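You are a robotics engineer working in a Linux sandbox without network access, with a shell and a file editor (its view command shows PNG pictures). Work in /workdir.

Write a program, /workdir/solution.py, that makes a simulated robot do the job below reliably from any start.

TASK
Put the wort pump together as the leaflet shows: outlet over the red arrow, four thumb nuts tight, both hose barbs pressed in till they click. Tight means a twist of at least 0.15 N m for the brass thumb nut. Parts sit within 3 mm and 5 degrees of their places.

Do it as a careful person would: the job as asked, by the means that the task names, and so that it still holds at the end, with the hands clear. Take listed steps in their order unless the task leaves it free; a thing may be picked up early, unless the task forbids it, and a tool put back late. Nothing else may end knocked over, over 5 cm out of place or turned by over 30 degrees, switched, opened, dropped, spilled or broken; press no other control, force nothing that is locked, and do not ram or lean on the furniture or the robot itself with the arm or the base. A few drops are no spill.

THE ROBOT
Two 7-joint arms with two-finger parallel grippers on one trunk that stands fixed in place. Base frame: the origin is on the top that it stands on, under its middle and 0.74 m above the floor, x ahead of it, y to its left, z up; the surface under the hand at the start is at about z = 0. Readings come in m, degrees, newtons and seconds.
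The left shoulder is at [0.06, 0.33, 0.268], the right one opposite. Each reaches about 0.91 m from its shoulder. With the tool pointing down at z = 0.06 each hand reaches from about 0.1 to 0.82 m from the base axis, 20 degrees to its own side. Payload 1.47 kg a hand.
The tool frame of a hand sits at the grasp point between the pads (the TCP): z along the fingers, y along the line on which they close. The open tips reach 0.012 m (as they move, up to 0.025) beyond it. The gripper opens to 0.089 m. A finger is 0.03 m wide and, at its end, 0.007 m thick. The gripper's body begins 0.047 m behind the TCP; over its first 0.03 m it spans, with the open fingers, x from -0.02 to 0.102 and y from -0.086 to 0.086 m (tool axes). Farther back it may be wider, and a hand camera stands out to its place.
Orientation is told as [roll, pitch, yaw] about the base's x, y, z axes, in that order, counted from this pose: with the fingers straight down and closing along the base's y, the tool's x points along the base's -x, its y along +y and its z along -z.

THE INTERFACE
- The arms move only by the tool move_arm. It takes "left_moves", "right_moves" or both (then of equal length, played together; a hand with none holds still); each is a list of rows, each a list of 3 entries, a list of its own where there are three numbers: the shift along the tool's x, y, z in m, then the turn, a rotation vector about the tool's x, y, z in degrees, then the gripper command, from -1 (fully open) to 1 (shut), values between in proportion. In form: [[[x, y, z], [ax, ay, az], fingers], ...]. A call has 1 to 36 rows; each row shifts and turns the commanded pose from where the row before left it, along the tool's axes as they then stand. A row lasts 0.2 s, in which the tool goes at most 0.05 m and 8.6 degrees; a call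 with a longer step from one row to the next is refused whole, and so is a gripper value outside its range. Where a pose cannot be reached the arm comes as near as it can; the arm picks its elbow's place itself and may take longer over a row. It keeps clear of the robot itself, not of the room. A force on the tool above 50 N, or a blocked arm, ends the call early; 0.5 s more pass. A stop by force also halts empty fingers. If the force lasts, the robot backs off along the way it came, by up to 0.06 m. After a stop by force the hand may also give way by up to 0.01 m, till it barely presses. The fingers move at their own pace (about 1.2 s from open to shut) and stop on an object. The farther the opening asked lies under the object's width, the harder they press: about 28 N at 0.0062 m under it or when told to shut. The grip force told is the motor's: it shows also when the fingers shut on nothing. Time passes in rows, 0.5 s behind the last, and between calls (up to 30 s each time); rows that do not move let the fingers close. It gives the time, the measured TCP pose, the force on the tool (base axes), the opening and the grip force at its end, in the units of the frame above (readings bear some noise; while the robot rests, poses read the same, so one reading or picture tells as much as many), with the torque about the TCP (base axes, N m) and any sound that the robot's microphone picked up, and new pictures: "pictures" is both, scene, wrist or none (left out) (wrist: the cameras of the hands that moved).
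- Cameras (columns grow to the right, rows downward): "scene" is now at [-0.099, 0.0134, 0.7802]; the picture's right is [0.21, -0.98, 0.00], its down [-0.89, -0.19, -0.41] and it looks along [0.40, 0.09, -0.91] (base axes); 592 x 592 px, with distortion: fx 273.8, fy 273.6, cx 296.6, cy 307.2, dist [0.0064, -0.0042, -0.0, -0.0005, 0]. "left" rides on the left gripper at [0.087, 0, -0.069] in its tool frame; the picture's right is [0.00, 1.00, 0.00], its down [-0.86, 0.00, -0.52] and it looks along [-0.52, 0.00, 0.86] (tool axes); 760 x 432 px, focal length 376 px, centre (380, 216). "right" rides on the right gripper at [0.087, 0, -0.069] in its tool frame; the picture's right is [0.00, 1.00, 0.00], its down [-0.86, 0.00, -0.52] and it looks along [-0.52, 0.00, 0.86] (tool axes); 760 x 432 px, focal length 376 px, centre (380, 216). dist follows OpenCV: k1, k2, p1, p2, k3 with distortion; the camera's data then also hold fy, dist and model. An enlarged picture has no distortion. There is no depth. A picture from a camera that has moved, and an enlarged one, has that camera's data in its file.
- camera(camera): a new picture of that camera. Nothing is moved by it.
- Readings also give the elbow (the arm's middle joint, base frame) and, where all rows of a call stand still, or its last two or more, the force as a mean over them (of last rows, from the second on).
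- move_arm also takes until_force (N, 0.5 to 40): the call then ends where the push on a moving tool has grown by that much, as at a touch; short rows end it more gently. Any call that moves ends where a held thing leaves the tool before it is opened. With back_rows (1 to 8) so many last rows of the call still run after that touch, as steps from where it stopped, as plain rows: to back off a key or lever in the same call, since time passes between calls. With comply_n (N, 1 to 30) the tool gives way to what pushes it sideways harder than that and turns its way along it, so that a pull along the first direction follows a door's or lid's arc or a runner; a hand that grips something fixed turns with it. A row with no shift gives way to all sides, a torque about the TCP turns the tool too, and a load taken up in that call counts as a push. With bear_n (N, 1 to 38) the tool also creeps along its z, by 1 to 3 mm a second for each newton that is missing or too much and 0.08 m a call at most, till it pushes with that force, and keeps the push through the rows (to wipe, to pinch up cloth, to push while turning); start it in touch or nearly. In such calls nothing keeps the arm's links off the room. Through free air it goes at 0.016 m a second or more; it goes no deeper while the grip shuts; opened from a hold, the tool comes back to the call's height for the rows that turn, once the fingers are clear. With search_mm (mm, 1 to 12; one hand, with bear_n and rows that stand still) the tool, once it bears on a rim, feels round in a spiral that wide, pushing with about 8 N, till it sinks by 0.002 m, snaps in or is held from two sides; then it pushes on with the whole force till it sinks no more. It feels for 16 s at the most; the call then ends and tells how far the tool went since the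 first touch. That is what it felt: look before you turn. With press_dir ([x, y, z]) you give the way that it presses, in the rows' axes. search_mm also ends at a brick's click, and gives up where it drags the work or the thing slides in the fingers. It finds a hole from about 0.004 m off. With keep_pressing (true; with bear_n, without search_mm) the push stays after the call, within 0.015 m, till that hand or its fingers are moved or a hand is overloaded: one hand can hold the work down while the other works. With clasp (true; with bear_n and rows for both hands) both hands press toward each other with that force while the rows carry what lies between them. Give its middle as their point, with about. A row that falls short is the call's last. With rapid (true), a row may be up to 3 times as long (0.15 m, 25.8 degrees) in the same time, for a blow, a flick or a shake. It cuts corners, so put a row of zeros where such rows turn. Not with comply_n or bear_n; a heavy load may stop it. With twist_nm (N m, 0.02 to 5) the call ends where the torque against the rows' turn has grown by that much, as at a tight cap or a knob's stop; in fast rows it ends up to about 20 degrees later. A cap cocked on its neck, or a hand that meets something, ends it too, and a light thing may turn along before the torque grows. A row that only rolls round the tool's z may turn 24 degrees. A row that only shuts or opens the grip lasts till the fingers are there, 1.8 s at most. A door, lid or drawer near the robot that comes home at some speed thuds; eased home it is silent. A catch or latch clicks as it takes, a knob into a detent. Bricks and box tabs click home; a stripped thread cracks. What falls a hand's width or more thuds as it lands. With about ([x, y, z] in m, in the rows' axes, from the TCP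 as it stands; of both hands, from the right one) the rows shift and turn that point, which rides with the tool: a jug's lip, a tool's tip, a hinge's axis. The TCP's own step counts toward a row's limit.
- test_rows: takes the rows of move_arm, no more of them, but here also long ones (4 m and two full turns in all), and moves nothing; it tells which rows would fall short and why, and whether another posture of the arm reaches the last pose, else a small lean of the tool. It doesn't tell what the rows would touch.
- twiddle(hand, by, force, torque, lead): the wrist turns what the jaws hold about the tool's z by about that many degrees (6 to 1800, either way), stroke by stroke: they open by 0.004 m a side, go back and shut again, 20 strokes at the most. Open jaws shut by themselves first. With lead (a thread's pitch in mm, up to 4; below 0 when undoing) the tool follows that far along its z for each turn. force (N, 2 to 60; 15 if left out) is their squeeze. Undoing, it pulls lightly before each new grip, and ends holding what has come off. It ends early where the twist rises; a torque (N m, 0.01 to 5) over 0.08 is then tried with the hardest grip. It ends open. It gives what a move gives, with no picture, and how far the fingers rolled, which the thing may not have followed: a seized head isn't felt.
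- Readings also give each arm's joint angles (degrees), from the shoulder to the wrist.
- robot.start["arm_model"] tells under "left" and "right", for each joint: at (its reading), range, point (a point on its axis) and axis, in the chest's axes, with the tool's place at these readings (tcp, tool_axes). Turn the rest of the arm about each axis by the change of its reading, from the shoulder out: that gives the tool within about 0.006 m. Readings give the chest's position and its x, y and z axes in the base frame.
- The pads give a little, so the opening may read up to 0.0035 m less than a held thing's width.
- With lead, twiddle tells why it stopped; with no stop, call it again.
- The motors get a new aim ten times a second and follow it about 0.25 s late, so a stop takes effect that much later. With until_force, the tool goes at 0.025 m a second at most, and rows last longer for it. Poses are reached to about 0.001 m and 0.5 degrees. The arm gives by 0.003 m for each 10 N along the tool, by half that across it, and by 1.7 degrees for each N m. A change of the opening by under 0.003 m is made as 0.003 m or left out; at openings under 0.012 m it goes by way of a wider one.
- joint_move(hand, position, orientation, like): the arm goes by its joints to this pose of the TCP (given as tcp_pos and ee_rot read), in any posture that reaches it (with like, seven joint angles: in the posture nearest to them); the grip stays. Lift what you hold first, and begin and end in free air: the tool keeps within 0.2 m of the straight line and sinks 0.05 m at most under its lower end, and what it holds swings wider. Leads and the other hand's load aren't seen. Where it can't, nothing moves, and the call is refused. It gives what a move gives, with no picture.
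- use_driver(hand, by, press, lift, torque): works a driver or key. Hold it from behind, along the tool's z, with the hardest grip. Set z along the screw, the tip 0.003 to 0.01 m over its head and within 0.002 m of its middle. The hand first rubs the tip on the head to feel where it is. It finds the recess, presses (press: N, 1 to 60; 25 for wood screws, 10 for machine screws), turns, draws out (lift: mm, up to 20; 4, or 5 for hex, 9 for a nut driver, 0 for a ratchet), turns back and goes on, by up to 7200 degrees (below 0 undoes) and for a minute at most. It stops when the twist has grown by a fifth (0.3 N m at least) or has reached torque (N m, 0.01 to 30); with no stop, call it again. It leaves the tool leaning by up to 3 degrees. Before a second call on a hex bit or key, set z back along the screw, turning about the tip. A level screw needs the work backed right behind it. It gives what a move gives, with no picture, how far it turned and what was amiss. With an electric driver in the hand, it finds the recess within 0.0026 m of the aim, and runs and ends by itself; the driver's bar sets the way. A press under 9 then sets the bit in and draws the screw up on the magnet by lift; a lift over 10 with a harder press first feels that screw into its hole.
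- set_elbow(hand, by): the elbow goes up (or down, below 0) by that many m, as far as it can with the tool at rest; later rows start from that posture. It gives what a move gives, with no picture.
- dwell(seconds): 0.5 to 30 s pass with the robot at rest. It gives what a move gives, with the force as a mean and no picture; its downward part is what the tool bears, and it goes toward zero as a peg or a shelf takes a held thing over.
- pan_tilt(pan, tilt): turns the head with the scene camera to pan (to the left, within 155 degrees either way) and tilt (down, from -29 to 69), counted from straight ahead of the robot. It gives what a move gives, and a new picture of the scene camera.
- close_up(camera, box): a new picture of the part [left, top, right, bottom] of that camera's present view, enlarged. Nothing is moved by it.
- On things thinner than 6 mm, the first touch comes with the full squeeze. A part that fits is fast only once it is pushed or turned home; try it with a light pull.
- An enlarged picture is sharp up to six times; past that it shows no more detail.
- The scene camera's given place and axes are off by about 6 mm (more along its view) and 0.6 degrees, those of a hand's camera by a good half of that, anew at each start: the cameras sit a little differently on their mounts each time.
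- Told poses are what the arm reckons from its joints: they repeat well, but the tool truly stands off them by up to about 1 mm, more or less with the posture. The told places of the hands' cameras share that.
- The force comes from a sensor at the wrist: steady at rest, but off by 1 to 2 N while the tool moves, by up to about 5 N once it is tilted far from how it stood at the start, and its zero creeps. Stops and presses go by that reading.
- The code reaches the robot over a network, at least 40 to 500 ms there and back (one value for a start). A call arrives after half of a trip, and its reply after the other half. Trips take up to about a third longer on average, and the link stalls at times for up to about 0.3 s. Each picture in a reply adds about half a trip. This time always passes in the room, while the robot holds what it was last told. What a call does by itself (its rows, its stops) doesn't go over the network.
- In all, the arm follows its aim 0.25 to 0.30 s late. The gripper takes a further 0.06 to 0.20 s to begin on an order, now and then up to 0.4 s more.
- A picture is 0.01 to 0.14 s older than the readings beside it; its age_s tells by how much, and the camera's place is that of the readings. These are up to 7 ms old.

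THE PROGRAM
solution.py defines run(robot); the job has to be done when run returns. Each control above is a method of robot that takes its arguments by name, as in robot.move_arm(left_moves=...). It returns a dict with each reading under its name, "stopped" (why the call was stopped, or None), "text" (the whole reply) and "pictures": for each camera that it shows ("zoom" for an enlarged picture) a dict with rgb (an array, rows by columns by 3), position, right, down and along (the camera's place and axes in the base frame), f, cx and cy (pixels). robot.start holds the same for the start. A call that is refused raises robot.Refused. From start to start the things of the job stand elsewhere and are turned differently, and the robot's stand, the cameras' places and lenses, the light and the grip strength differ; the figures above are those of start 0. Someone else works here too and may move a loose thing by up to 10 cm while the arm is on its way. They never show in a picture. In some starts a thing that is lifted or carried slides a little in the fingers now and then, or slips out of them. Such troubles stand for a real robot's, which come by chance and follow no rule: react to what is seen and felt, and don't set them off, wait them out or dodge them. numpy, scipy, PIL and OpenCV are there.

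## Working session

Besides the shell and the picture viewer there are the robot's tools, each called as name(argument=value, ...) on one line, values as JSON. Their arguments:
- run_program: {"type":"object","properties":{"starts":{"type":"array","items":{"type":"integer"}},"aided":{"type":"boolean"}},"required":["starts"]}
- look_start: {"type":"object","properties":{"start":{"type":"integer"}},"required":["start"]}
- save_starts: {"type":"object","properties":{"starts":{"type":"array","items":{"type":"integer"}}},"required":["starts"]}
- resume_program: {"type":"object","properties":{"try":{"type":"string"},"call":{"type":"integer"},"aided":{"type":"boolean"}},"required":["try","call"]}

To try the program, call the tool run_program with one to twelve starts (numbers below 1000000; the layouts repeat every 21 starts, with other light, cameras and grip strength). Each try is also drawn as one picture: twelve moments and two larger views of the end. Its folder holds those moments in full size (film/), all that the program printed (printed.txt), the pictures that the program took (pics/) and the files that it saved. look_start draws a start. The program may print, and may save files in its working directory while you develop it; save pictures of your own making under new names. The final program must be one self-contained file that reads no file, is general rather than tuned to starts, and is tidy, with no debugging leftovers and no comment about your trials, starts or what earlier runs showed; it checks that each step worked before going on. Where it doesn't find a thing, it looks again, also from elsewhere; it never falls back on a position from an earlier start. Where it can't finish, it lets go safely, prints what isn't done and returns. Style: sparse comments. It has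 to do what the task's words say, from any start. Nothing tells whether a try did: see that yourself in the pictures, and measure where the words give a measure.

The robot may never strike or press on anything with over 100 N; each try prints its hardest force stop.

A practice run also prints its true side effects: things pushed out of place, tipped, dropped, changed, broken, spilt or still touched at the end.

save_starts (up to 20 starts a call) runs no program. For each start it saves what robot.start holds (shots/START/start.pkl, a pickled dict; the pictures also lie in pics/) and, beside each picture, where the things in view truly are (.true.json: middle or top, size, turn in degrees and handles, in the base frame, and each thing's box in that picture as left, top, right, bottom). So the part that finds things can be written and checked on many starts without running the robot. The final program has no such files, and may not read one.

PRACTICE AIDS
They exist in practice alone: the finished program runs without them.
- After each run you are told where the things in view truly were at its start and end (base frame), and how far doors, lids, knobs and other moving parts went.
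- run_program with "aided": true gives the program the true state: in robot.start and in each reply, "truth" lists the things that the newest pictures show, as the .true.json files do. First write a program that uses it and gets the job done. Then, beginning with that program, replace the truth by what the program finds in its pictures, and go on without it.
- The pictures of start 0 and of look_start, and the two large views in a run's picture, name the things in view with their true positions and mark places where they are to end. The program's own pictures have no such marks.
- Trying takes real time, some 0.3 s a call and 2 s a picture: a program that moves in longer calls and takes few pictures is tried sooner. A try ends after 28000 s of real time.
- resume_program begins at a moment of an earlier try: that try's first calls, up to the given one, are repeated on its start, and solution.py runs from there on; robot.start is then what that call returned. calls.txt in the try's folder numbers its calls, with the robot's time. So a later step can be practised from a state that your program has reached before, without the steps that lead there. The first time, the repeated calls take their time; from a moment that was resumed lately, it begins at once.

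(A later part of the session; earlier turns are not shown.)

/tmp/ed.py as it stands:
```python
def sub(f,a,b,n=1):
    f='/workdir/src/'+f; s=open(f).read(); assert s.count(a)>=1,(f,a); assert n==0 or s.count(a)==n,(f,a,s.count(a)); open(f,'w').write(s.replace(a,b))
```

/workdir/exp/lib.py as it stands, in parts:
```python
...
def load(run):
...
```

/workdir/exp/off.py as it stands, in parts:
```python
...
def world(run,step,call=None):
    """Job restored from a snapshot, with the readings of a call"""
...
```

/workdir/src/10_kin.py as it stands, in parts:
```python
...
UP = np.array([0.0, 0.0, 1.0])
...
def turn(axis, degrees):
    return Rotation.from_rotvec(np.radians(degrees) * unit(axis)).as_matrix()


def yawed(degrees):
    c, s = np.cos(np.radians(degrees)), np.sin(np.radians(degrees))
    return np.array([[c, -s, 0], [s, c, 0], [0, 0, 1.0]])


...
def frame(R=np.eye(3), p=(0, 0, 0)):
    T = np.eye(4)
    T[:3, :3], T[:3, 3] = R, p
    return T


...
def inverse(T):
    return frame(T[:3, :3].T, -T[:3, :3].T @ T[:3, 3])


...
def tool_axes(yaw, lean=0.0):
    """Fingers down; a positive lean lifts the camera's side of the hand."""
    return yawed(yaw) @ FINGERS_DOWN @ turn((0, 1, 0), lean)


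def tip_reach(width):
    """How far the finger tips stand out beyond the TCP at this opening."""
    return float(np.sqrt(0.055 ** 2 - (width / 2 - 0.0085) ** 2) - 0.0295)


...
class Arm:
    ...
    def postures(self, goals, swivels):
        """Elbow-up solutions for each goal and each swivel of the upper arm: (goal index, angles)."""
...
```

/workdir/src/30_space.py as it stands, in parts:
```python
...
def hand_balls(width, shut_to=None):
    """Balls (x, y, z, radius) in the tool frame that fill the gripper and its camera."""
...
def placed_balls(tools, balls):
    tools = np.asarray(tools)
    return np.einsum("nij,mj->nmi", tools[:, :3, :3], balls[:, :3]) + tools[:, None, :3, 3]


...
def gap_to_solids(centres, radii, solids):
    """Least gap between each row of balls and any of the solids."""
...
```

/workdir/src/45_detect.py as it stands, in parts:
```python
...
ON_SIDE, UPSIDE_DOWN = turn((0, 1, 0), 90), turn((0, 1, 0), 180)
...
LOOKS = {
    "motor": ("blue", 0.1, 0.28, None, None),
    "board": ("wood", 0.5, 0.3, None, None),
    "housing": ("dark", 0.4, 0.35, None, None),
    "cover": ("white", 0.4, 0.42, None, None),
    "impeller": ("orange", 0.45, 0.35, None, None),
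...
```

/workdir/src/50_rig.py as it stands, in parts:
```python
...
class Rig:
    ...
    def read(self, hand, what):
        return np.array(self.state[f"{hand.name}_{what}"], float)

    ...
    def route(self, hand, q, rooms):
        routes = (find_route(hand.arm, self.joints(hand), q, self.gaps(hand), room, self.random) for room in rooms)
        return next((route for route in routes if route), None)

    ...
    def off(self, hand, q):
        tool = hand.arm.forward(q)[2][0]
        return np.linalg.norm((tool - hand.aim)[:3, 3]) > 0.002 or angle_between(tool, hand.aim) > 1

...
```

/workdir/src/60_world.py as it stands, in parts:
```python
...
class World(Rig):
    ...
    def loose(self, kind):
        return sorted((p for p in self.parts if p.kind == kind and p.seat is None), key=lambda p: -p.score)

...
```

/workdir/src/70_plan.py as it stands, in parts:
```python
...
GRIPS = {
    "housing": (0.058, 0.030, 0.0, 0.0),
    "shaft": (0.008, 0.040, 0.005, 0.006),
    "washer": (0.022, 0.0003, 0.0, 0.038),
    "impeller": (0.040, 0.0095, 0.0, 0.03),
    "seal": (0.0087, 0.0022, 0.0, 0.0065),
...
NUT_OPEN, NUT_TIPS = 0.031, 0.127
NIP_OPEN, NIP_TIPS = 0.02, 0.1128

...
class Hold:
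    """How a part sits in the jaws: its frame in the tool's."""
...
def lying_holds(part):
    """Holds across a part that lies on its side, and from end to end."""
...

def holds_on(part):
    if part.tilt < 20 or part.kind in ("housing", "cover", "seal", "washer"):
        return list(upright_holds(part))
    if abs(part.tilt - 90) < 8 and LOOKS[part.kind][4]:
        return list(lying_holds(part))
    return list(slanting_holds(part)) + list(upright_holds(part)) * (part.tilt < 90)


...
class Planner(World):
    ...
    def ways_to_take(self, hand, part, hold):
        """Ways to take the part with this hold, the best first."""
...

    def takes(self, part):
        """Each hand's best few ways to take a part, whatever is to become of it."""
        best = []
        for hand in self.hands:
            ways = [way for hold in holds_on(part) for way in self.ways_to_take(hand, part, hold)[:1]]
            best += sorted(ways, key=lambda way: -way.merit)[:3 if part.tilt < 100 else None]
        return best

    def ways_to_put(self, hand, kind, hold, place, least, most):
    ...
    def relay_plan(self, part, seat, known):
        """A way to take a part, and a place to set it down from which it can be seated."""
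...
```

```bash
cd /workdir; cat src/20_shapes.py; cat build.py exp/off.py exp/dev.py exp/e7.py; cat /tmp/s.sh /tmp/ed.py /tmp/r7.py
```

```text
# ---------------------------------------------------------------- shapes

class Solid:
    """A box or a cylinder, given by a frame and half sizes, with or without a bore along its z."""

    def __init__(self, T, half, cylinder=False, margin=0.0, bore=0.0):
        self.T, self.half, self.cylinder, self.margin, self.bore = T, np.asarray(half, float), cylinder, margin, bore

    def at(self, T, margin=0.0):
        return Solid(T @ self.T, self.half, self.cylinder, self.margin + margin, self.bore)

    def local(self, points):
        return (points - self.T[:3, 3]) @ self.T[:3, :3]

    def distance(self, points):
        p = self.local(points)
        x, y, z = p[..., 0], p[..., 1], np.abs(p[..., 2]) - self.half[2]
        if self.cylinder:
            x = np.hypot(x, y) - self.half[0]
            y = np.minimum(x, 0)
        else:
            x, y = np.abs(x) - self.half[0], np.abs(y) - self.half[1]
        outside = np.sqrt(np.maximum(x, 0) ** 2 + np.maximum(y, 0) ** 2 + np.maximum(z, 0) ** 2)
        distance = outside + np.minimum(np.maximum(np.maximum(x, y), z), 0)
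        if self.bore:
            distance = np.maximum(distance, self.bore - np.hypot(p[..., 0], p[..., 1]))
        return distance - self.margin

    def hides(self, eye, points):
        """Which of the points this solid hides from the eye."""
        half = self.half + self.margin - np.minimum(0.0002, 0.4 * self.half)
        start = self.local(eye)
        ray = self.local(points) - start + 1e-12
        near, far = (-half - start) / ray, (half - start) / ray
        enter, leave = np.minimum(near, far), np.maximum(near, far)
        if self.cylinder:
            a, b = (ray[:, :2] ** 2).sum(1), ray[:, :2] @ start[:2]
            square = b * b - a * (start[:2] @ start[:2] - half[0] ** 2)
            root = np.sqrt(np.maximum(square, 0))
            enter[:, 0], leave[:, 0] = (-b - root) / a, (-b + root) / a
        enter, leave = np.maximum(enter.max(1), 0), np.minimum(leave.min(1), 1)
        if not self.bore:
            return enter < leave
        widest = np.maximum(*(np.linalg.norm(start[:2] + t[:, None] * ray[:, :2], axis=1) for t in (enter, leave)))
        return (enter < leave) & (widest > self.bore + 0.0002)

    def corners(self):
        a = np.radians(np.arange(45, 405, 22.5 if self.cylinder else 90))
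        ring = np.c_[np.cos(a), np.sin(a), np.ones_like(a)] * (1 if self.cylinder else (2 ** 0.5, 2 ** 0.5, 1))
        return apply(self.T, np.vstack([ring, ring * (1, 1, -1)]) * self.half)


class Balls:
    def __init__(self, centres, radii):
        self.centres, self.radii = centres, radii

    def hides(self, eye, points):
        rays, offsets = points - eye, self.centres - eye
        t = np.clip(rays @ offsets.T / (rays ** 2).sum(1, keepdims=True), 0, 1)
        misses = np.linalg.norm(t[..., None] * rays[:, None] - offsets, axis=2)
        return ((misses < self.radii) & (t > 0)).any(1)


def box(low, high, margin=0.0, bore=0.0):
    low, high = np.array(low, float), np.array(high, float)
    return Solid(frame(p=(low + high) / 2), (high - low) / 2, False, margin, bore)


def post(radius, bottom, top, x=0.0, y=0.0, margin=0.0, bore=0.0):
    return Solid(frame(p=(x, y, (bottom + top) / 2)), (radius, radius, (top - bottom) / 2), True, margin, bore)


class Shape:
    """A part's solids and the edges that show in a picture. Sizes are given in mm."""

    def __init__(self, height, radius, symmetry=0):
        self.height, self.radius, self.symmetry = height / 1000, radius / 1000, symmetry
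        self.middle = UP * self.height / 2
        self.solids, self.cones = [], []
        self.points, self.tangents = np.zeros((0, 3)), np.zeros((0, 3))
        self.spacing = float(np.clip(radius / 9, 1.2, 5))

    def _add(self, points, tangents):
        self.points = np.vstack([self.points, np.array(points) / 1000])
        self.tangents = np.vstack([self.tangents, tangents])
        return self

    def rings(self, *circles, x=0, y=0):
        for r, z in circles:
            a = np.linspace(0, 2 * np.pi, max(14, int(2 * np.pi * r / self.spacing)), endpoint=False)
            self._add(np.c_[x + r * np.cos(a), y + r * np.sin(a), z + 0 * a], np.c_[-np.sin(a), np.cos(a), 0 * a])
        return self

    def lathe(self, *profile, x=0, y=0, bore=0, edges=True):
        for (r0, z0), (r1, z1) in zip(profile, profile[1:]):
            if z1 > z0:
                self.solids.append(post(*np.array([min(r0, r1), z0, z1, x, y]) / 1000, bore=bore / 1000))
            if edges and z1 > z0 + 2:
                self.cones.append((x, y, r0, z0, r1, z1))
        return self.rings(*profile, x=x, y=y) if edges else self

    def slab(self, x0, x1, y0, y1, z0, z1, bore=0, edges=True):
        self.solids.append(box(np.array([x0, y0, z0]) / 1000, np.array([x1, y1, z1]) / 1000, bore=bore / 1000))
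        corners = np.array([(x0, y0), (x1, y0), (x1, y1), (x0, y1), (x0, y0)], float)
        for z in (z0, z1) if edges else ():
            for a, b in zip(corners, corners[1:]):
                t = np.linspace(0.04, 0.96, int(np.linalg.norm(b - a) / self.spacing))[:, None]
                self._add(np.c_[a + t * (b - a), z + 0 * t], np.tile([*unit(b - a), 0], (len(t), 1)))
        return self

    def bolt_holes(self, *circles):
        for x, y in STUDS_MM:
            self.rings(*circles, x=x, y=y)
        return self

    def edges(self, eye):
        """Points and tangents of the edges that an eye sees, all in the part's frame."""
        points, tangents = [self.points], [self.tangents]
        for x, y, r0, z0, r1, z1 in self.cones:
            towards = eye[:2] * 1000 - (x, y)
            spread = np.arccos(min(1, r0 / max(np.linalg.norm(towards), 1e-6)))
            t = np.linspace(0.1, 0.9, max(2, int((z1 - z0) / self.spacing)))[:, None]
            for a in np.arctan2(towards[1], towards[0]) + np.array([spread, -spread]):
                p, q = (np.array([x + r * np.cos(a), y + r * np.sin(a), z]) for r, z in ((r0, z0), (r1, z1)))
                points.append((p + t * (q - p)) / 1000)
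                tangents.append(np.tile(unit(q - p), (len(t), 1)))
        points, tangents = np.vstack(points), np.vstack(tangents)
        seen = ~hidden(self.solids, eye, points) & (np.abs((unit(points - eye) * tangents).sum(1)) < 0.93)
        return points[seen], tangents[seen]


def hidden(solids, eye, points):
    result = np.zeros(len(points), bool)
    for solid in solids:
        result |= solid.hides(eye, points)
    return result


STUDS_MM = ((34, 34), (-34, -34), (34, -34), (-34, 34))


def build_shapes():
    motor = (Shape(131, 60, 360).slab(-75, 75, -60, 60, 0, 8).lathe((37, 8), (37, 78), bore=18.8, edges=False)
             .slab(-44, 44, -44, 44, 78, 88, bore=18.8).rings((18.8, 88)))
    for x, y in STUDS_MM:
        motor.lathe((3, 88), (3, 130), (2, 131), x=x, y=y)
    barb = Shape(45, 14).lathe((5.3, 0), (6.45, 1.1), (6.45, 12), (10, 12), (11, 13), (11, 23), (10, 24), (6.5, 24),
                               (5, 31), (6.5, 31), (5, 38), (6.5, 38), (4.9, 45))
    return {
        "motor": motor,
        "board": Shape(28, 110, 360).slab(-100, 100, -85, 85, 0, 28)
        .rings((7.5, 28), x=-70, y=55).rings((7.5, 28), y=55),
        "housing": Shape(50, 40, 360).lathe((18, 0), (18, 22), bore=14.5, edges=False)
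        .slab(-44, 44, -44, 44, 22, 28, bore=14.5).bolt_holes((3.7, 28))
        .lathe((29, 28), (29, 40), (24.6, 40), (24.6, 46), bore=21.5).rings((21.5, 46))
        .slab(29, 52, -6.5, 6.5, 26, 39, edges=False).lathe((11, 24), (11, 49.7), x=62).rings((6.9, 49.8), x=62),
        "shaft": Shape(48, 9).lathe((3.4, 0), (4, 0.6), (4, 47.4), (3.4, 48)),
        "washer": Shape(5, 11).lathe((10.5, 0), (11, 0.5), (11, 4.5), (10.5, 5))
        .rings((5.1, 5), (5.1, 0)),
        "impeller": Shape(23, 20).lathe((13, 0), (13, 13), (20, 13), (20, 15), (8, 15), (8, 23))
        .rings((4.6, 22.8), (4.6, 0.2)),
        "seal": Shape(6, 29).lathe((29, 0.4), (29, 5.6), bore=25).rings((25.2, 5.7)),
        "sleeve": Shape(18, 9).lathe((6.4, 0), (7, 0.6), (7, 17.4), (6.4, 18)).rings((4, 18), (4, 0)),
        "cover": Shape(28, 40, 90).slab(-44, 44, -44, 44, 0, 8).bolt_holes((3.7, 8))
        .lathe((12, 8), (12, 27.6)).rings((6.9, 27.7)),
        "nut": Shape(16, 11).lathe((8, 0), (8, 4), (10.3, 4), (11.2, 4.9), (11.2, 15.2), (10.3, 16))
        .rings((3.8, 16), (3.8, 0)),
        "red barb": barb,
        "blue barb": barb,
    }


SHAPES = build_shapes()
COUNTS = {"housing": 1, "shaft": 1, "washer": 2, "impeller": 1, "seal": 1, "sleeve": 4, "cover": 1, "nut": 4,
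          "red barb": 1, "blue barb": 1}
REVERSIBLE = ("shaft", "washer", "seal", "sleeve")


class Part:
    """A part in its frame. One that may have fallen is doubtful till it has been located from several sides."""

    def __init__(self, kind, T, score=0.0):
        self.kind, self.T, self.shape, self.score = kind, T, SHAPES[kind], score
        self.seat = None
        self.doubtful = self.located = False

    @property
    def middle(self):
        return apply(self.T, self.shape.middle)

    @property
    def tilt(self):
        return float(np.degrees(np.arccos(np.clip(self.T[2, 2], -1, 1))))

    @property
    def bottom(self):
        return min(solid.corners()[:, 2].min() for solid in self.solids())

    def solids(self, margin=0.0):
        return [solid.at(self.T, margin) for solid in self.shape.solids]

    def halo(self):
        """Points around the part's top, from which to tell how much of it would show."""
        a = np.radians(np.arange(0, 360, 30))
        top = max(solid.corners()[:, 2].max() for solid in self.solids())
        return np.c_[self.middle[:2] + self.shape.radius * np.c_[np.cos(a), np.sin(a)], 0 * a + top + 0.001]


def posed(kind, R, middle):
    return frame(R, middle - R @ SHAPES[kind].middle)


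class Stack:
    """The motor with the parts on it, as one shape."""

    middle, radius = SHAPES["motor"].middle, SHAPES["motor"].radius

    def __init__(self, fitted):
        self.members = [(SHAPES["motor"], np.eye(4))] + [(part.shape, part.seat) for part in fitted]

    def edges(self, eye):
        solids = [[s.at(seat) for s in shape.solids] for shape, seat in self.members]
        points, tangents = [], []
        for i, (shape, seat) in enumerate(self.members):
            p, t = shape.edges(apply(inverse(seat), eye))
            p, t = apply(seat, p), t @ seat[:3, :3].T
            seen = ~hidden([s for group in solids[:i] + solids[i + 1:] for s in group], eye, p)
            points.append(p[seen])
            tangents.append(t[seen])
        return np.vstack(points), np.vstack(tangents)
"""python build.py EXP LAST SHORTS [state.pkl] -> development solution.py"""
import sys,glob,pickle,zlib,base64,re
src=''.join(open(f).read() for f in sorted(glob.glob('/workdir/src/[1-9]*.py')))
src=src.split('\ndef run(robot):')[0]
state=None
if len(sys.argv)>4:
    f=sys.argv[4]; call=int(re.search(r'call(\d+)',f).group(1)); state=base64.b64encode(zlib.compress(pickle.dumps((pickle.load(open(f,'rb')),call)))).decode(); print('resume at call',call)
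out=src+open('/workdir/exp/dev.py').read()+f'\nLAST={sys.argv[2]}\nSHORTS={sys.argv[3]}\nSTATE={state!r}\n'+open(f'/workdir/exp/{sys.argv[1]}.py').read()
compile(out,'solution.py','exec'); open('/workdir/solution.py','w').write(out)
exec(open('/workdir/exp/lib.py').read())
def dbg(*a): pass
def keep(*a): pass
SHORT=False
def world(run,step,call=None):
    """Job restored from a snapshot, with the readings of a call"""
    f=glob.glob(f'/workdir/runs/{run}/state_{step:02d}_*.pkl')[0]; d=pickle.load(open(f,'rb'))
    L=pickle.load(open(f'/workdir/runs/{run}/log.pkl','rb')); n=call or int(f.split('call')[1][:-4])
    st=d.pop('start'); g=Job.__new__(Job); g.robot=None; g.state=L['log'][n-1]['state']; g.hands=[]
    for hd in d.pop('hands'):
        h=Hand.__new__(Hand); h.__dict__.update(hd); h.arm=Arm(st['arm_model'][h.name],np.array(st['chest position'])); h.load=h.hold=None; g.hands.append(h)
    g.parts=[]
    for e in d.pop('parts'):
        p=Part(e['kind'],e['T']); p.__dict__.update(e); g.parts.append(p)
    g.motor,g.board=[next(p for p in g.parts if p.kind==k) for k in('motor','board')]
    g.room=[]
    for e in d.pop('room'): s=Solid.__new__(Solid); s.__dict__.update(e); g.room.append(s)
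    g.clutter,g.dead_ends,g.fallen,g.astray=0.025,[],set(),{}
    g.steps=leaflet_steps(); d.pop('step'); g.__dict__.update(d); return g,L['log']

import pickle as _pk, time as _tm, traceback as _tb
_LOG=[]; _OUT=open('out.txt','w'); _T0=_tm.time()
def dbg(*a): print(*a,file=_OUT,flush=True)
_call=Rig.call
CAP=4000
class Cap(BaseException): pass
def _logged(self,control,**kw):
    if _tm.time()-_T0>CAP: raise Cap()
    try: r=_call(self,control,**kw)
    except self.robot.Refused as e:
        dbg('   REFUSED',control,e); raise
    e=dict(control=control,kw=kw,text=r['text'],truth=r.get('truth'),state={k:v for k,v in self.state.items() if k not in('pictures','text','truth','arm_model')},mounts={h.name:h.mount.copy() for h in self.hands})
    if r.get('pictures'): e['pics']={k:{a:b for a,b in p.items() if a!='rgb'} for k,p in r['pictures'].items()}
    _LOG.append(e)
    h=kw.get('hand') or ('left' if 'left_moves' in kw else 'right' if 'right_moves' in kw else None); s=self.state
    extra=' / '.join(l for l in r['text'].split('\n') if not l.startswith(('left_','right_','chest','head pan','clock','stops so far')))
    opts={k:v for k,v in kw.items() if not k.endswith('_moves') and k not in('hand','position','orientation','like')}
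    if h and control!='test_rows': dbg(f'   {len(_LOG)} {control[:5]} {h[0]} t{s["clock"]} r{_tm.time()-_T0:.0f}',s[h+'_tcp_pos'],s[h+'_ee_rot'],'F',s[h+'_wrist_force'],'w',s[h+'_width'],s[h+'_finger_force'],opts or '',extra[:260])
    else: dbg(f'   {len(_LOG)} {control}',opts or '',extra[:200] if control=='test_rows' else '')
    return r
Rig.call=_logged
def _save(robot): _pk.dump(dict(log=_LOG,start={k:v for k,v in robot.start.items() if k!='pictures'}),open('log.pkl','wb')); dbg('real',round(_tm.time()-_T0),'cpu',round(_tm.process_time()))
import os as _os
_os.makedirs('ov',exist_ok=True)
def keep(view,shape,T,tag):
    im=view.rgb.copy()
    for u in view.outline(shape,T)[1]: im[int(round(u[1])),int(round(u[0]))]=(255,0,255)
    cv2.imwrite(f'ov/{len(_LOG):03d}_{tag}.jpg',im[...,::-1],[1,92])
    _LOG[-1].setdefault('fits',[]).append(dict(tag=tag,T=T.copy(),blockers=[(type(b).__name__,dict(b.__dict__)) for b in view.blockers]))
def tell():
    t=next((e['truth'] for e in _LOG[::-1] if e['truth']),[]); m=[x for x in t if x['name']=='pump motor']
    dbg('TRUTH',[(x['name'].split()[-1],x['centre'],x['foot_top_z'],x['yaw'],x['tilt']) for x in t if x['foot_top_z'][1]>0.06])
def snapshot(g,i):
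    def enc(p): return {k:v for k,v in p.__dict__.items() if k!='shape'}
    d={k:v for k,v in g.__dict__.items() if k not in('robot','state','hands','parts','motor','board','room','steps')}
    d['parts']=[enc(p) for p in g.parts]; d['room']=[dict(s.__dict__) for s in g.room]; d['step']=i
    d['hands']=[{k:v for k,v in h.__dict__.items() if k not in('arm','load','hold')} for h in g.hands]
    d['start']={k:_START[k] for k in('arm_model','chest position')}
    _pk.dump(d,open(f'state_{i:02d}_call{len(_LOG)+_BASE}.pkl','wb'))
_BASE=0; _START=None
def restore(robot,cls,blob):
    global _BASE,_START
    import base64,zlib
    d,_BASE=_pk.loads(zlib.decompress(base64.b64decode(blob))); _START=d.pop('start')
    g=cls.__new__(cls); g.robot,g.state=robot,robot.start; g.hands=[]
    for hd in d.pop('hands'):
        h=Hand.__new__(Hand); h.__dict__.update(hd); h.arm=Arm(_START['arm_model'][h.name],np.array(_START['chest position'])); h.load=h.hold=None; g.hands.append(h)
    g.parts=[]
    for e in d.pop('parts'):
        p=Part(e['kind'],e['T']); p.__dict__.update(e); g.parts.append(p)
    g.motor,g.board=[next(p for p in g.parts if p.kind==k) for k in('motor','board')]
    g.room=[]
    for e in d.pop('room'): s=Solid.__new__(Solid); s.__dict__.update(e); g.room.append(s)
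    g.steps=leaflet_steps(); g.variety,g.random,g.stale,g.doubt=0,np.random.default_rng(0),False,0.012
    i=d.pop('step'); g.__dict__.update(d); return g,i
SHORT=False; TRIES=9
_seated=Job.seated
Job.seated=lambda self,step: None if SHORT else _seated(self,step)
def run(robot):
    global _START,SHORT
    i=-1
    try:
        if STATE: g,first=restore(robot,Job,STATE)
        else:
            _START=robot.start; g=Job(robot); g.persist(g.survey); first=0
            dbg([(p.kind,p.middle.round(3).tolist(),round(p.score,2)) for p in g.parts])
        for i,s in list(enumerate(g.steps))[first:LAST]:
            SHORT=i in SHORTS
            snapshot(g,i); dbg('=== step',i,s.kind,'real',round(_tm.time()-_T0)); g.do(s); tell()
        snapshot(g,LAST); g.stand_down()
    except (Exception,Cap): dbg(_tb.format_exc()); print('ERR at',i)
    try: dbg('mounts',[(h.mount[:3,3]*1000).round(2) for h in g.hands])
    except Exception: pass
    _save(robot)
#!/bin/bash
# s.sh RUN from to [width]
sed -n $2,$3p /workdir/runs/$1/out.txt | sed 's/\(left\|right\) joints allow[^/]*//; s/the force on the tool changed by as much as was asked; the commanded pose now lies on the row.s line, as far along as the tool got/FORCE/; s/ t[0-9.]* r[0-9]* / /; s/, .box.: [^}]*//; s/.until_force.: /uf/' | python /workdir/tr.py | grep -v "close_up\|camera {" | cut -c1-${4:-190}
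def sub(f,a,b,n=1):
    f='/workdir/src/'+f; s=open(f).read(); assert s.count(a)>=1,(f,a); assert n==0 or s.count(a)==n,(f,a,s.count(a)); open(f,'w').write(s.replace(a,b))
exec(open('/workdir/exp/off.py').read())
def top(g,centre,size=0.5,px=500,extra=()):
    im=np.full((px,px,3),255,np.uint8); f=lambda p:(int(px/2-(p[1]-centre[1])*px/size),int(px/2-(p[0]-centre[0])*px/size))
    for s,col in [(s,(150,150,150)) for s in g.room+CAMERA_MAST[:3]]+[(s,{'red barb':(255,0,0),'blue barb':(0,0,255),'nut':(200,160,0)}.get(p.kind,(0,0,0))) for p in g.parts for s in p.solids()]:
        cv2.polylines(im,[cv2.convexHull(np.array([f(c) for c in s.corners()],np.int32))],True,col,1)
    for h in g.hands:
        for r in (0.054,0.064,0.081): cv2.circle(im,f(h.arm.base),int(r*px/size),(0,150,0),1)
    for c,r in extra: cv2.circle(im,f(c),int(r*px/size),(255,0,255),1)
    return im
if __name__=='__main__':
  ims=[]
  for run,step in (('029_start118',16),('029_start120',15),('029_start115',16)):
    g,L=world(run,step); g.random=np.random.default_rng(0); g.variety=0
    p=g.loose(g.steps[step].kind)[0]; print(run,p.middle.round(3),round(p.tilt),round(heading(p.T[:3,2])),[(q.kind,q.middle.round(3).tolist()) for q in g.parts if q.seat is None])
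    ims.append(top(g,p.middle))
  mont(ims,'/workdir/pics/a.png',3,1)
```

```bash
cd /workdir; cat src/10_kin.py | sed -n 1,146p; python /tmp/r7.py
```

```text
import copy
from contextlib import contextmanager
from dataclasses import dataclass

import cv2
import numpy as np
from scipy.optimize import least_squares
from scipy.sparse.csgraph import dijkstra
from scipy.spatial.transform import Rotation

HANDS = ("left", "right")
UP = np.array([0.0, 0.0, 1.0])
FINGERS_DOWN = np.diag([-1.0, 1.0, -1.0])
CAMERA_AT = np.array([0.087, 0.0, -0.069])
CAMERA_LOOK = np.array([-0.5183, 0.0, 0.8552])
FULL_OPEN = 0.089


# ---------------------------------------------------------------- geometry

def unit(v):
    v = np.asarray(v, float)
    return v / np.maximum(np.linalg.norm(v, axis=-1, keepdims=True), 1e-12)


def wrap(degrees, period=360.0):
    return (degrees + period / 2) % period - period / 2


def turn(axis, degrees):
    return Rotation.from_rotvec(np.radians(degrees) * unit(axis)).as_matrix()


def yawed(degrees):
    c, s = np.cos(np.radians(degrees)), np.sin(np.radians(degrees))
    return np.array([[c, -s, 0], [s, c, 0], [0, 0, 1.0]])


def heading(v):
    return float(np.degrees(np.arctan2(v[1], v[0])))


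def frame(R=np.eye(3), p=(0, 0, 0)):
    T = np.eye(4)
    T[:3, :3], T[:3, 3] = R, p
    return T


def shifted(T, by):
    return frame(T[:3, :3], T[:3, 3] + by)


def apply(T, points):
    return np.asarray(points, float) @ T[:3, :3].T + T[:3, 3]


def inverse(T):
    return frame(T[:3, :3].T, -T[:3, :3].T @ T[:3, 3])


def angle_between(A, B):
    return float(np.degrees(np.arccos(np.clip((np.trace(A[:3, :3].T @ B[:3, :3]) - 1) / 2, -1, 1))))


def tool_axes(yaw, lean=0.0):
    """Fingers down; a positive lean lifts the camera's side of the hand."""
    return yawed(yaw) @ FINGERS_DOWN @ turn((0, 1, 0), lean)


def tip_reach(width):
    """How far the finger tips stand out beyond the TCP at this opening."""
    return float(np.sqrt(0.055 ** 2 - (width / 2 - 0.0085) ** 2) - 0.0295)


# ---------------------------------------------------------------- kinematics

class Arm:
    """Batched forward and inverse kinematics from the robot's own arm model."""

    def __init__(self, model, chest):
        self.at = np.array(model["at"], float)
        self.low, self.high = np.array(model["range"], float).T
        self.points = np.array(model["point"], float) + chest
        self.axes = unit(model["axis"])
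        u, _, vt = np.linalg.svd(np.array(model["tool_axes"], float).T)
        self.tool = frame(u @ vt, np.array(model["tcp"]) + chest)
        self.base = self.points[0] * [1, 1, 0]
        self.sense = np.sign(self.axes[0, 2])
        self.cross = np.array([np.cross(np.eye(3), a) for a in self.axes])

    def forward(self, q):
        """Joint points, joint axes and tool frames for joint angles of shape (n, 7)."""
        delta = np.radians(np.atleast_2d(q) - self.at)
        n = len(delta)
        R, t = np.tile(np.eye(3), (n, 1, 1)), np.zeros((n, 3))
        points, axes = np.empty((n, 7, 3)), np.empty((n, 7, 3))
        for i, K in enumerate(self.cross):
            points[:, i], axes[:, i] = R @ self.points[i] + t, R @ self.axes[i]
            a = delta[:, i, None, None]
            R = R @ (np.eye(3) + np.sin(a) * K + (1 - np.cos(a)) * (K @ K))
            t = points[:, i] - R @ self.points[i]
        T = np.tile(np.eye(4), (n, 1, 1))
        T[:, :3, :3], T[:, :3, 3] = R @ self.tool[:3, :3], R @ self.tool[:3, 3] + t
        return points, axes, T

    def solve(self, goals, q, locked=None, rounds=25):
        """Joint angles near q for each goal frame, and which of them reach it."""
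        q = np.array(q, float)
        live = np.arange(len(q))
        reached = np.zeros(len(q), bool)
        for _ in range(rounds):
            points, axes, T = self.forward(q[live])
            spin = Rotation.from_matrix(goals[live, :3, :3] @ T[:, :3, :3].transpose(0, 2, 1)).as_rotvec()
            error = np.hstack([goals[live, :3, 3] - T[:, :3, 3], 0.3 * spin])
            size = np.linalg.norm(error, axis=1)
            J = np.concatenate([np.cross(axes, T[:, None, :3, 3] - points), 0.3 * axes], 2)
            if locked is not None:
                J[:, locked] = 0
            damping = (1e-5 + 0.05 * size ** 2)[:, None, None] * np.eye(6)
            step = np.degrees(J @ np.linalg.solve(J.transpose(0, 2, 1) @ J + damping, error[..., None]))[..., 0]
            step *= np.minimum(1, 25 / (np.abs(step).max(1, keepdims=True) + 1e-9))
            q[live] = np.clip(q[live] + step, self.low + 1, self.high - 1)
            reached[live] = size < 3e-4
            live = live[size >= 3e-4]
            if not len(live):
                break
        return q, reached

    def postures(self, goals, swivels):
        """Elbow-up solutions for each goal and each swivel of the upper arm: (goal index, angles)."""
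        index = np.repeat(np.arange(len(goals)), len(swivels))
        goals = np.asarray(goals)[index]
        wrist = goals[:, :3, 3] - 0.247 * goals[:, :3, 2] - self.base
        reach = np.hypot(wrist[:, 0], wrist[:, 1])
        q = np.zeros((len(goals), 7))
        q[:, 2] = np.tile(swivels, len(goals) // len(swivels))
        q[:, 0] = self.sense * np.degrees(np.arctan2(wrist[:, 1], wrist[:, 0])) - 0.8 * q[:, 2]
        q[:, 1] = np.interp(reach, (0.2, 0.45, 0.7), (-35, 5, 55))
        q[:, 3] = np.interp(reach, (0.2, 0.45, 0.7), (160, 125, 55))
        q[:, 5] = 180 - q[:, 3] - q[:, 1]
        q = np.clip(q, self.low + 1, self.high - 1)
        _, axes, T = self.forward(q)
        sine = (np.cross(T[:, :3, 1], goals[:, :3, 1]) * axes[:, 6]).sum(1)
        q[:, 6] = np.degrees(np.arctan2(sine, (T[:, :3, 1] * goals[:, :3, 1]).sum(1)))
        q, reached = self.solve(goals, q, locked=2)
        return index[reached], q[reached]
029_start118 [ 0.03  -0.213  0.011] 90 14 [('board', [0.143, -0.107, 0.014]), ('red barb', [0.03, -0.213, 0.011])]
029_start120 [ 0.341 -0.347  0.011] 90 122 [('board', [0.446, -0.345, 0.014]), ('blue barb', [0.341, -0.347, 0.011]), ('red barb', [0.459, -0.518, 0.011])]
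029_start115 [ 0.044 -0.177  0.011] 90 108 [('board', [0.169, -0.127, 0.014]), ('red barb', [0.044, -0.177, 0.011])]
```

View /workdir/pics/a.png

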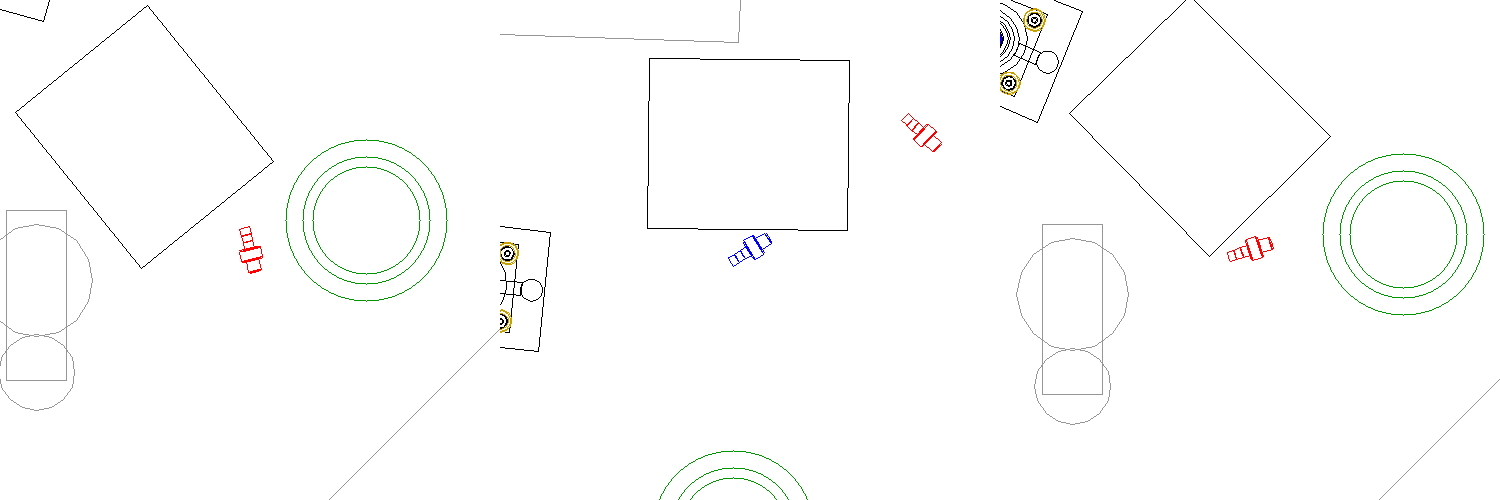

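```bash
cd /workdir; cat > /tmp/b1.py <<'EOF'
exec(open('/workdir/exp/off.py').read())
import itertools,time
def cands(part):
    for (width,z),roll,lean,beside,depth in itertools.product([(0.022,0.018),(0.013,0.036),(0.013,0.006)],(0,12,-12,24,-24),[a for a in range(-165,181,15) if abs(abs(a)-part.tilt)<62],(0,0.006,-0.006,0.011,-0.011),(0.004,)):
        R=yawed(roll)@tool_axes(0,lean)
        tool=frame(R,z*UP-R@(beside,0,tip_reach(width)-depth))
        b=hand_balls(width+0.001)
        if gap_to_solids(placed_balls([tool],b),b[:,3],part.shape.solids)[0]>-0.0005:
            yield (width,z,roll,lean,beside),Hold(inverse(tool),width)
    for roll,beside in itertools.product(range(-60,61,15),(0,0.006,-0.006,0.011,-0.011)):
        for tip in (0,):
            R=turn((0,0,1),roll)@ON_SIDE.T@tool_axes(90,0)
            tool=frame(R,part.shape.middle-R@(beside,0,tip_reach(0.045)-0.004))
            yield (0.045,0,roll,0,beside),Hold(inverse(tool),0.045)
print(ON_SIDE)
for play in (0.010,0.006):
  PICK_PLAY=play
  for run,step in (('029_start118',16),('029_start120',15),('029_start115',16)):
    g,L=world(run,step); g.random=np.random.default_rng(0); g.variety=0
    p=g.loose(g.steps[step].kind)[0]; t=time.time(); res=[]
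    C=list(cands(p))
    for key,hold in C:
        for h in g.hands:
            w=g.ways_to_take(h,p,hold)
            if w: res.append((round(w[0].merit,2),h.name,key))
    res.sort(reverse=True)
    print(play,run,len(C),len(res),round(time.time()-t),res[:8])
EOF
python /tmp/b1.py
```

```text
[[ 2.22044605e-16  0.00000000e+00  1.00000000e+00]
 [ 0.00000000e+00  1.00000000e+00  0.00000000e+00]
 [-1.00000000e+00  0.00000000e+00  2.22044605e-16]]
0.01 029_start118 795 19 16 [(np.float64(0.64), 'left', (0.013, 0.036, -12, -45, -0.011)), (np.float64(0.56), 'right', (0.013, 0.036, -24, 135, -0.011)), (np.float64(0.49), 'right', (0.013, 0.036, -24, 120, -0.011)), (np.float64(0.46), 'right', (0.013, 0.006, -24, 75, 0.011)), (np.float64(0.45), 'right', (0.013, 0.036, -12, -45, -0.011)), (np.float64(0.43), 'right', (0.013, 0.036, -24, -120, 0.011)), (np.float64(0.4), 'right', (0.013, 0.036, -24, 105, -0.011)), (np.float64(0.35), 'right', (0.013, 0.006, -24, -75, -0.011))]
0.01 029_start120 795 46 13 [(np.float64(0.67), 'right', (0.013, 0.036, -12, -120, 0.011)), (np.float64(0.65), 'left', (0.013, 0.036, 0, -90, 0.011)), (np.float64(0.63), 'right', (0.013, 0.036, -12, -105, 0.011)), (np.float64(0.62), 'right', (0.013, 0.036, 0, -105, 0.011)), (np.float64(0.62), 'left', (0.013, 0.036, 0, 75, -0.006)), (np.float64(0.62), 'left', (0.013, 0.036, 0, -75, 0.006)), (np.float64(0.61), 'right', (0.013, 0.036, -12, -105, 0.006)), (np.float64(0.6), 'right', (0.013, 0.036, 0, -90, 0.011))]
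0.01 029_start115 795 1 13 [(np.float64(0.34), 'left', (0.013, 0.006, 0, 75, 0.011))]
0.006 029_start118 795 21 16 [(np.float64(0.64), 'left', (0.013, 0.036, -12, -45, -0.011)), (np.float64(0.58), 'right', (0.013, 0.036, -24, 135, -0.011)), (np.float64(0.52), 'right', (0.013, 0.036, -24, 120, -0.011)), (np.float64(0.48), 'right', (0.013, 0.006, -24, 75, 0.011)), (np.float64(0.45), 'right', (0.013, 0.036, -12, -45, -0.011)), (np.float64(0.45), 'right', (0.013, 0.036, -24, -120, 0.011)), (np.float64(0.43), 'right', (0.013, 0.036, -24, 105, -0.011)), (np.float64(0.41), 'right', (0.013, 0.036, -24, 105, -0.006))]
0.006 029_start120 795 52 12 [(np.float64(0.7), 'right', (0.013, 0.036, -12, -120, 0.011)), (np.float64(0.67), 'right', (0.013, 0.036, 0, -105, 0.011)), (np.float64(0.66), 'left', (0.013, 0.036, 0, -90, 0.011)), (np.float64(0.64), 'right', (0.013, 0.036, -12, -105, 0.011)), (np.float64(0.62), 'right', (0.013, 0.036, -24, -120, 0.011)), (np.float64(0.62), 'left', (0.013, 0.036, 0, 75, -0.006)), (np.float64(0.62), 'left', (0.013, 0.036, 0, -75, 0.006)), (np.float64(0.62), 'left', (0.013, 0.036, 0, -90, 0.006))]
0.006 029_start115 795 2 13 [(np.float64(0.31), 'left', (0.013, 0.006, 0, 75, 0.011)), (np.float64(0.18), 'left', (0.013, 0.006, 12, 75, 0.011))]
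```

```bash
cd /workdir; cat > /tmp/b2.py <<'EOF'
import pickle,numpy as np
for run in ('029_start118','029_start120','029_start115'):
    L=pickle.load(open(f'/workdir/runs/{run}/log.pkl','rb'))
    last={}
    for i,e in enumerate([L['start']]+L['log']):
        for t in e.get('truth') or []:
            if 'barb' in t['name']:
                c=np.array(t['centre'])
                if t['name'] not in last or np.linalg.norm(c-last[t['name']])>0.004 and t['foot_top_z'][1]<0.06:
                    print(run,i,t['name'],t['centre'],t['foot_top_z'],t['yaw']); last[t['name']]=c
EOF
python /tmp/b2.py; grep -n "=== step 1[56]\|SETBACK" runs/029_start120/out.txt | cut -c1-140 | tail -14
```

```text
029_start120 0 blue hose barb [0.341, -0.348, 0.011] [0.0, 0.022] 122.0
029_start120 0 red hose barb [0.457, -0.517, 0.011] [0.0, 0.022] 45.0
029_start115 0 blue hose barb [0.298, -0.094, 0.011] [0.0, 0.022] -46.0
51:SETBACK the jaws did not close on the housing 
522:SETBACK the nut has left the right hand 
643:SETBACK the nut has left the right hand 
699:=== step 15 blue barb real 1893
707:SETBACK no way to take the blue barb 
715:SETBACK no way to take the blue barb 
723:SETBACK no way to take the blue barb 
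731:SETBACK no way to take the blue barb 
739:SETBACK no way to take the blue barb 
747:SETBACK no way to take the blue barb 
755:SETBACK no way to take the blue barb 
765:SETBACK no way to take the blue barb 
774:SETBACK no way to take the blue barb 
```

```bash
cd /workdir; cat > /tmp/e.py <<'EOF'
exec(open('/tmp/ed.py').read())
sub('10_kin.py','from dataclasses import dataclass\n','from dataclasses import dataclass\nfrom itertools import product\n')
sub('70_plan.py','''def holds_on(part):
''','''def awkward_holds(part):
    """Holds that only serve to get a lying part out of a tight place: by any stretch of it, from any side."""
    width, tips = GRIPS[part.kind][:2]
    stretches = [(width, tips + 0.005)] + BARB_ENDS * ("barb" in part.kind)
    sides = [(width, height, yawed(roll) @ tool_axes(0, sign * lean), abs(roll)) for (width, height), roll, sign, lean
             in product(stretches, range(-24, 25, 8), (1, -1), range(30, 151, 12))]
    sides += [(part.shape.height, part.shape.height / 2, yawed(roll) @ ON_SIDE.T @ tool_axes(yaw, 0), 20)
              for roll, yaw in product(range(-60, 61, 10), (90, -90))]
    for (width, height, R, cost), beside in product(sides, (0, 0.006, -0.006, 0.0115, -0.0115)):
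        tool, balls = frame(R, height * UP - R @ (beside, 0, tip_reach(width) - 0.004)), hand_balls(width + 0.001)
        if gap_to_solids(placed_balls([tool], balls), balls[:, 3], part.shape.solids)[0] > -0.0005:
            yield Hold(inverse(tool), width, 0.005 * cost + 10 * abs(beside))


def holds_on(part):
''')
sub('70_plan.py','''    if abs(part.tilt - 90) < 8 and LOOKS[part.kind][4]:
        return list(lying_holds(part))
''','''    if lies_flat(part):
        return list(lying_holds(part))
''')
sub('70_plan.py','''def holds_on(part):
''','''def lies_flat(part):
    return abs(part.tilt - 90) < 8 and bool(LOOKS[part.kind][4])


def holds_on(part):
''')
sub('70_plan.py','''NIP_OPEN, NIP_TIPS''','''BARB_ENDS = [(0.013, 0.036), (0.013, 0.006)]
NIP_OPEN, NIP_TIPS''')
sub('70_plan.py','''    def takes(self, part):
        """Each hand's best few ways to take a part, whatever is to become of it."""
        best = []
        for hand in self.hands:
            ways = [way for hold in holds_on(part) for way in self.ways_to_take(hand, part, hold)[:1]]
            best += sorted(ways, key=lambda way: -way.merit)[:3 if part.tilt < 100 else None]
        return best
''','''    def takes(self, part, family=holds_on):
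        """Each hand's best few ways to take a part, whatever is to become of it."""
        best, holds = [], list(family(part))
        for hand in self.hands:
            ways = [way for hold in holds for way in self.ways_to_take(hand, part, hold)[:1]]
            best += sorted(ways, key=lambda way: -way.merit)[:3 if part.tilt < 100 else None]
        if family is holds_on and lies_flat(part) and (not best or self.variety > 0.15):
            best += self.takes(part, awkward_holds)
        return best
''')
EOF
python /tmp/e.py; cat exp/lib.py | head -30; grep -n "LOOKS = " -A16 src/45_detect.py
cat > /tmp/b3.py <<'EOF'
exec(open('/workdir/exp/off.py').read())
import time
for run,step in (('029_start118',16),('029_start120',15),('029_start115',16)):
    g,L=world(run,step); g.random=np.random.default_rng(0); g.variety=0
    s=g.steps[step]; p=g.loose(s.kind)[0]; t=time.time()
    T=g.takes(p); print(run,len(list(awkward_holds(p))),[(w.hand.name,round(w.merit,2),w.hold.width,round(w.hold.lean)) for w in T],round(time.time()-t))
    r=g.relay_plan(p,s.rest,{}); print(r and (r[0].hand.name,r[1][:3,3].round(3)),round(time.time()-t))
    w=r[0]; print('route',g.route(w.hand,w.postures[0],(0.025,0.015,0.008)) is not None,round(time.time()-t))
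EOF
python /tmp/b3.py
```

```text
import pickle,time,sys,glob,json,os
sys.path.insert(0,'/workdir')
from mont import mont
from PIL import Image
for _f in sorted(glob.glob('/workdir/src/[1-9]*.py')): exec(compile(open(_f).read(),_f,'exec'))
NAME={'pump motor':'motor','pump housing':'housing','thrust washer':'washer','impeller':'impeller','housing seal':'seal','pump cover':'cover','stud sleeve':'sleeve','brass thumb nut':'nut','blue hose barb':'blue barb','red hose barb':'red barb','ceramic shaft':'shaft'}
def load(run):
    L=pickle.load(open(f'/workdir/runs/{run}/log.pkl','rb'))
    for i,e in enumerate(L['log']):
        for k,p in e.get('pics',{}).items():
            p['file']=None
    files=sorted(f for f in glob.glob(f'/workdir/runs/{run}/pics/*.png') if not os.path.basename(f).startswith('000'))
    pics=[p for e in L['log'] for p in e.get('pics',{}).values()]
    assert len(pics)==len(files),(len(pics),len(files))
    for p,f in zip(pics,files): p['file']=f
    return L
def pic(e):
    p=dict(list(e['pics'].values())[0]); p['rgb']=np.array(Image.open(p['file']).convert('RGB')); return p
def view_of(e,mount=True):
    h=e['kw'].get('camera'); return View(pic(e),e['mounts'][h] if mount and h in HANDS else np.eye(4))
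def truth_frame(t):
    k=NAME.get(t['name']); c=np.array(t['centre'],float); R=yawed(t['yaw'])
    if k is None: return None,None
    if 'barb' in k and t['tilt']>45: R=R@turn((0,1,0),90)
    o=c-R@(0.0145 if k=='housing' else 0,0,SHAPES[k].height/2)
    return k,frame(R,o)
def draw(im,v,shape,T,col=(255,0,255),blockers=(),s=1):
    for u in v.outline(shape,T)[1]:
        u=(u+0.5)*s-0.5
        if 0<=u[0]<im.shape[1]-1 and 0<=u[1]<im.shape[0]-1: im[int(round(u[1])),int(round(u[0]))]=col
9:LOOKS = {
10-    "motor": ("blue", 0.1, 0.28, None, None),
11-    "board": ("wood", 0.5, 0.3, None, None),
12-    "housing": ("dark", 0.4, 0.35, None, None),
13-    "cover": ("white", 0.4, 0.42, None, None),
14-    "impeller": ("orange", 0.45, 0.35, None, None),
15-    "seal": ("red", 0.12, 0.45, 0.036, None),
16-    "red barb": ("red", 0.6, 0.2, None, 0.011),
17-    "blue barb": ("blue", 0.6, 0.2, None, 0.011),
18-    "nut": ("yellow", 0.25, 0.5, None, 0.0112),
19-    "washer": ("green", 0.35, 0.55, 0.036, None),
20-    "sleeve": ("white", 0.3, 0.5, None, 0.007),
21-    "shaft": ("white", 0.12, 0.25, 0.004, 0.004),
22-}
23-
24-
25-def colour_masks(view):
029_start118 1404 [('left', np.float64(0.46), 0.013, 42), ('left', np.float64(0.12), 0.013, 90), ('left', np.float64(0.12), 0.013, 90), ('right', np.float64(0.35), 0.013, 138), ('right', np.float64(0.29), 0.013, 126), ('right', np.float64(0.28), 0.022, 126)] 34
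('left', array([0.351, 0.159, 0.011])) 73
route False 91
029_start120 1404 [('left', np.float64(0.58), 0.013, 78), ('left', np.float64(0.58), 0.013, 78), ('left', np.float64(0.54), 0.013, 90), ('right', np.float64(0.53), 0.013, 42), ('right', np.float64(0.52), 0.013, 114), ('right', np.float64(0.52), 0.013, 102)] 25
('left', array([0.344, 0.064, 0.011])) 58
route True 58
029_start115 1404 [('left', np.float64(0.26), 0.013, 78), ('right', np.float64(0.23), 0.013, 66), ('right', np.float64(0.04), 0.022, 66), ('right', np.float64(0.03), 0.013, 66)] 23
('left', array([0.366, 0.003, 0.011])) 54
route True 54
```

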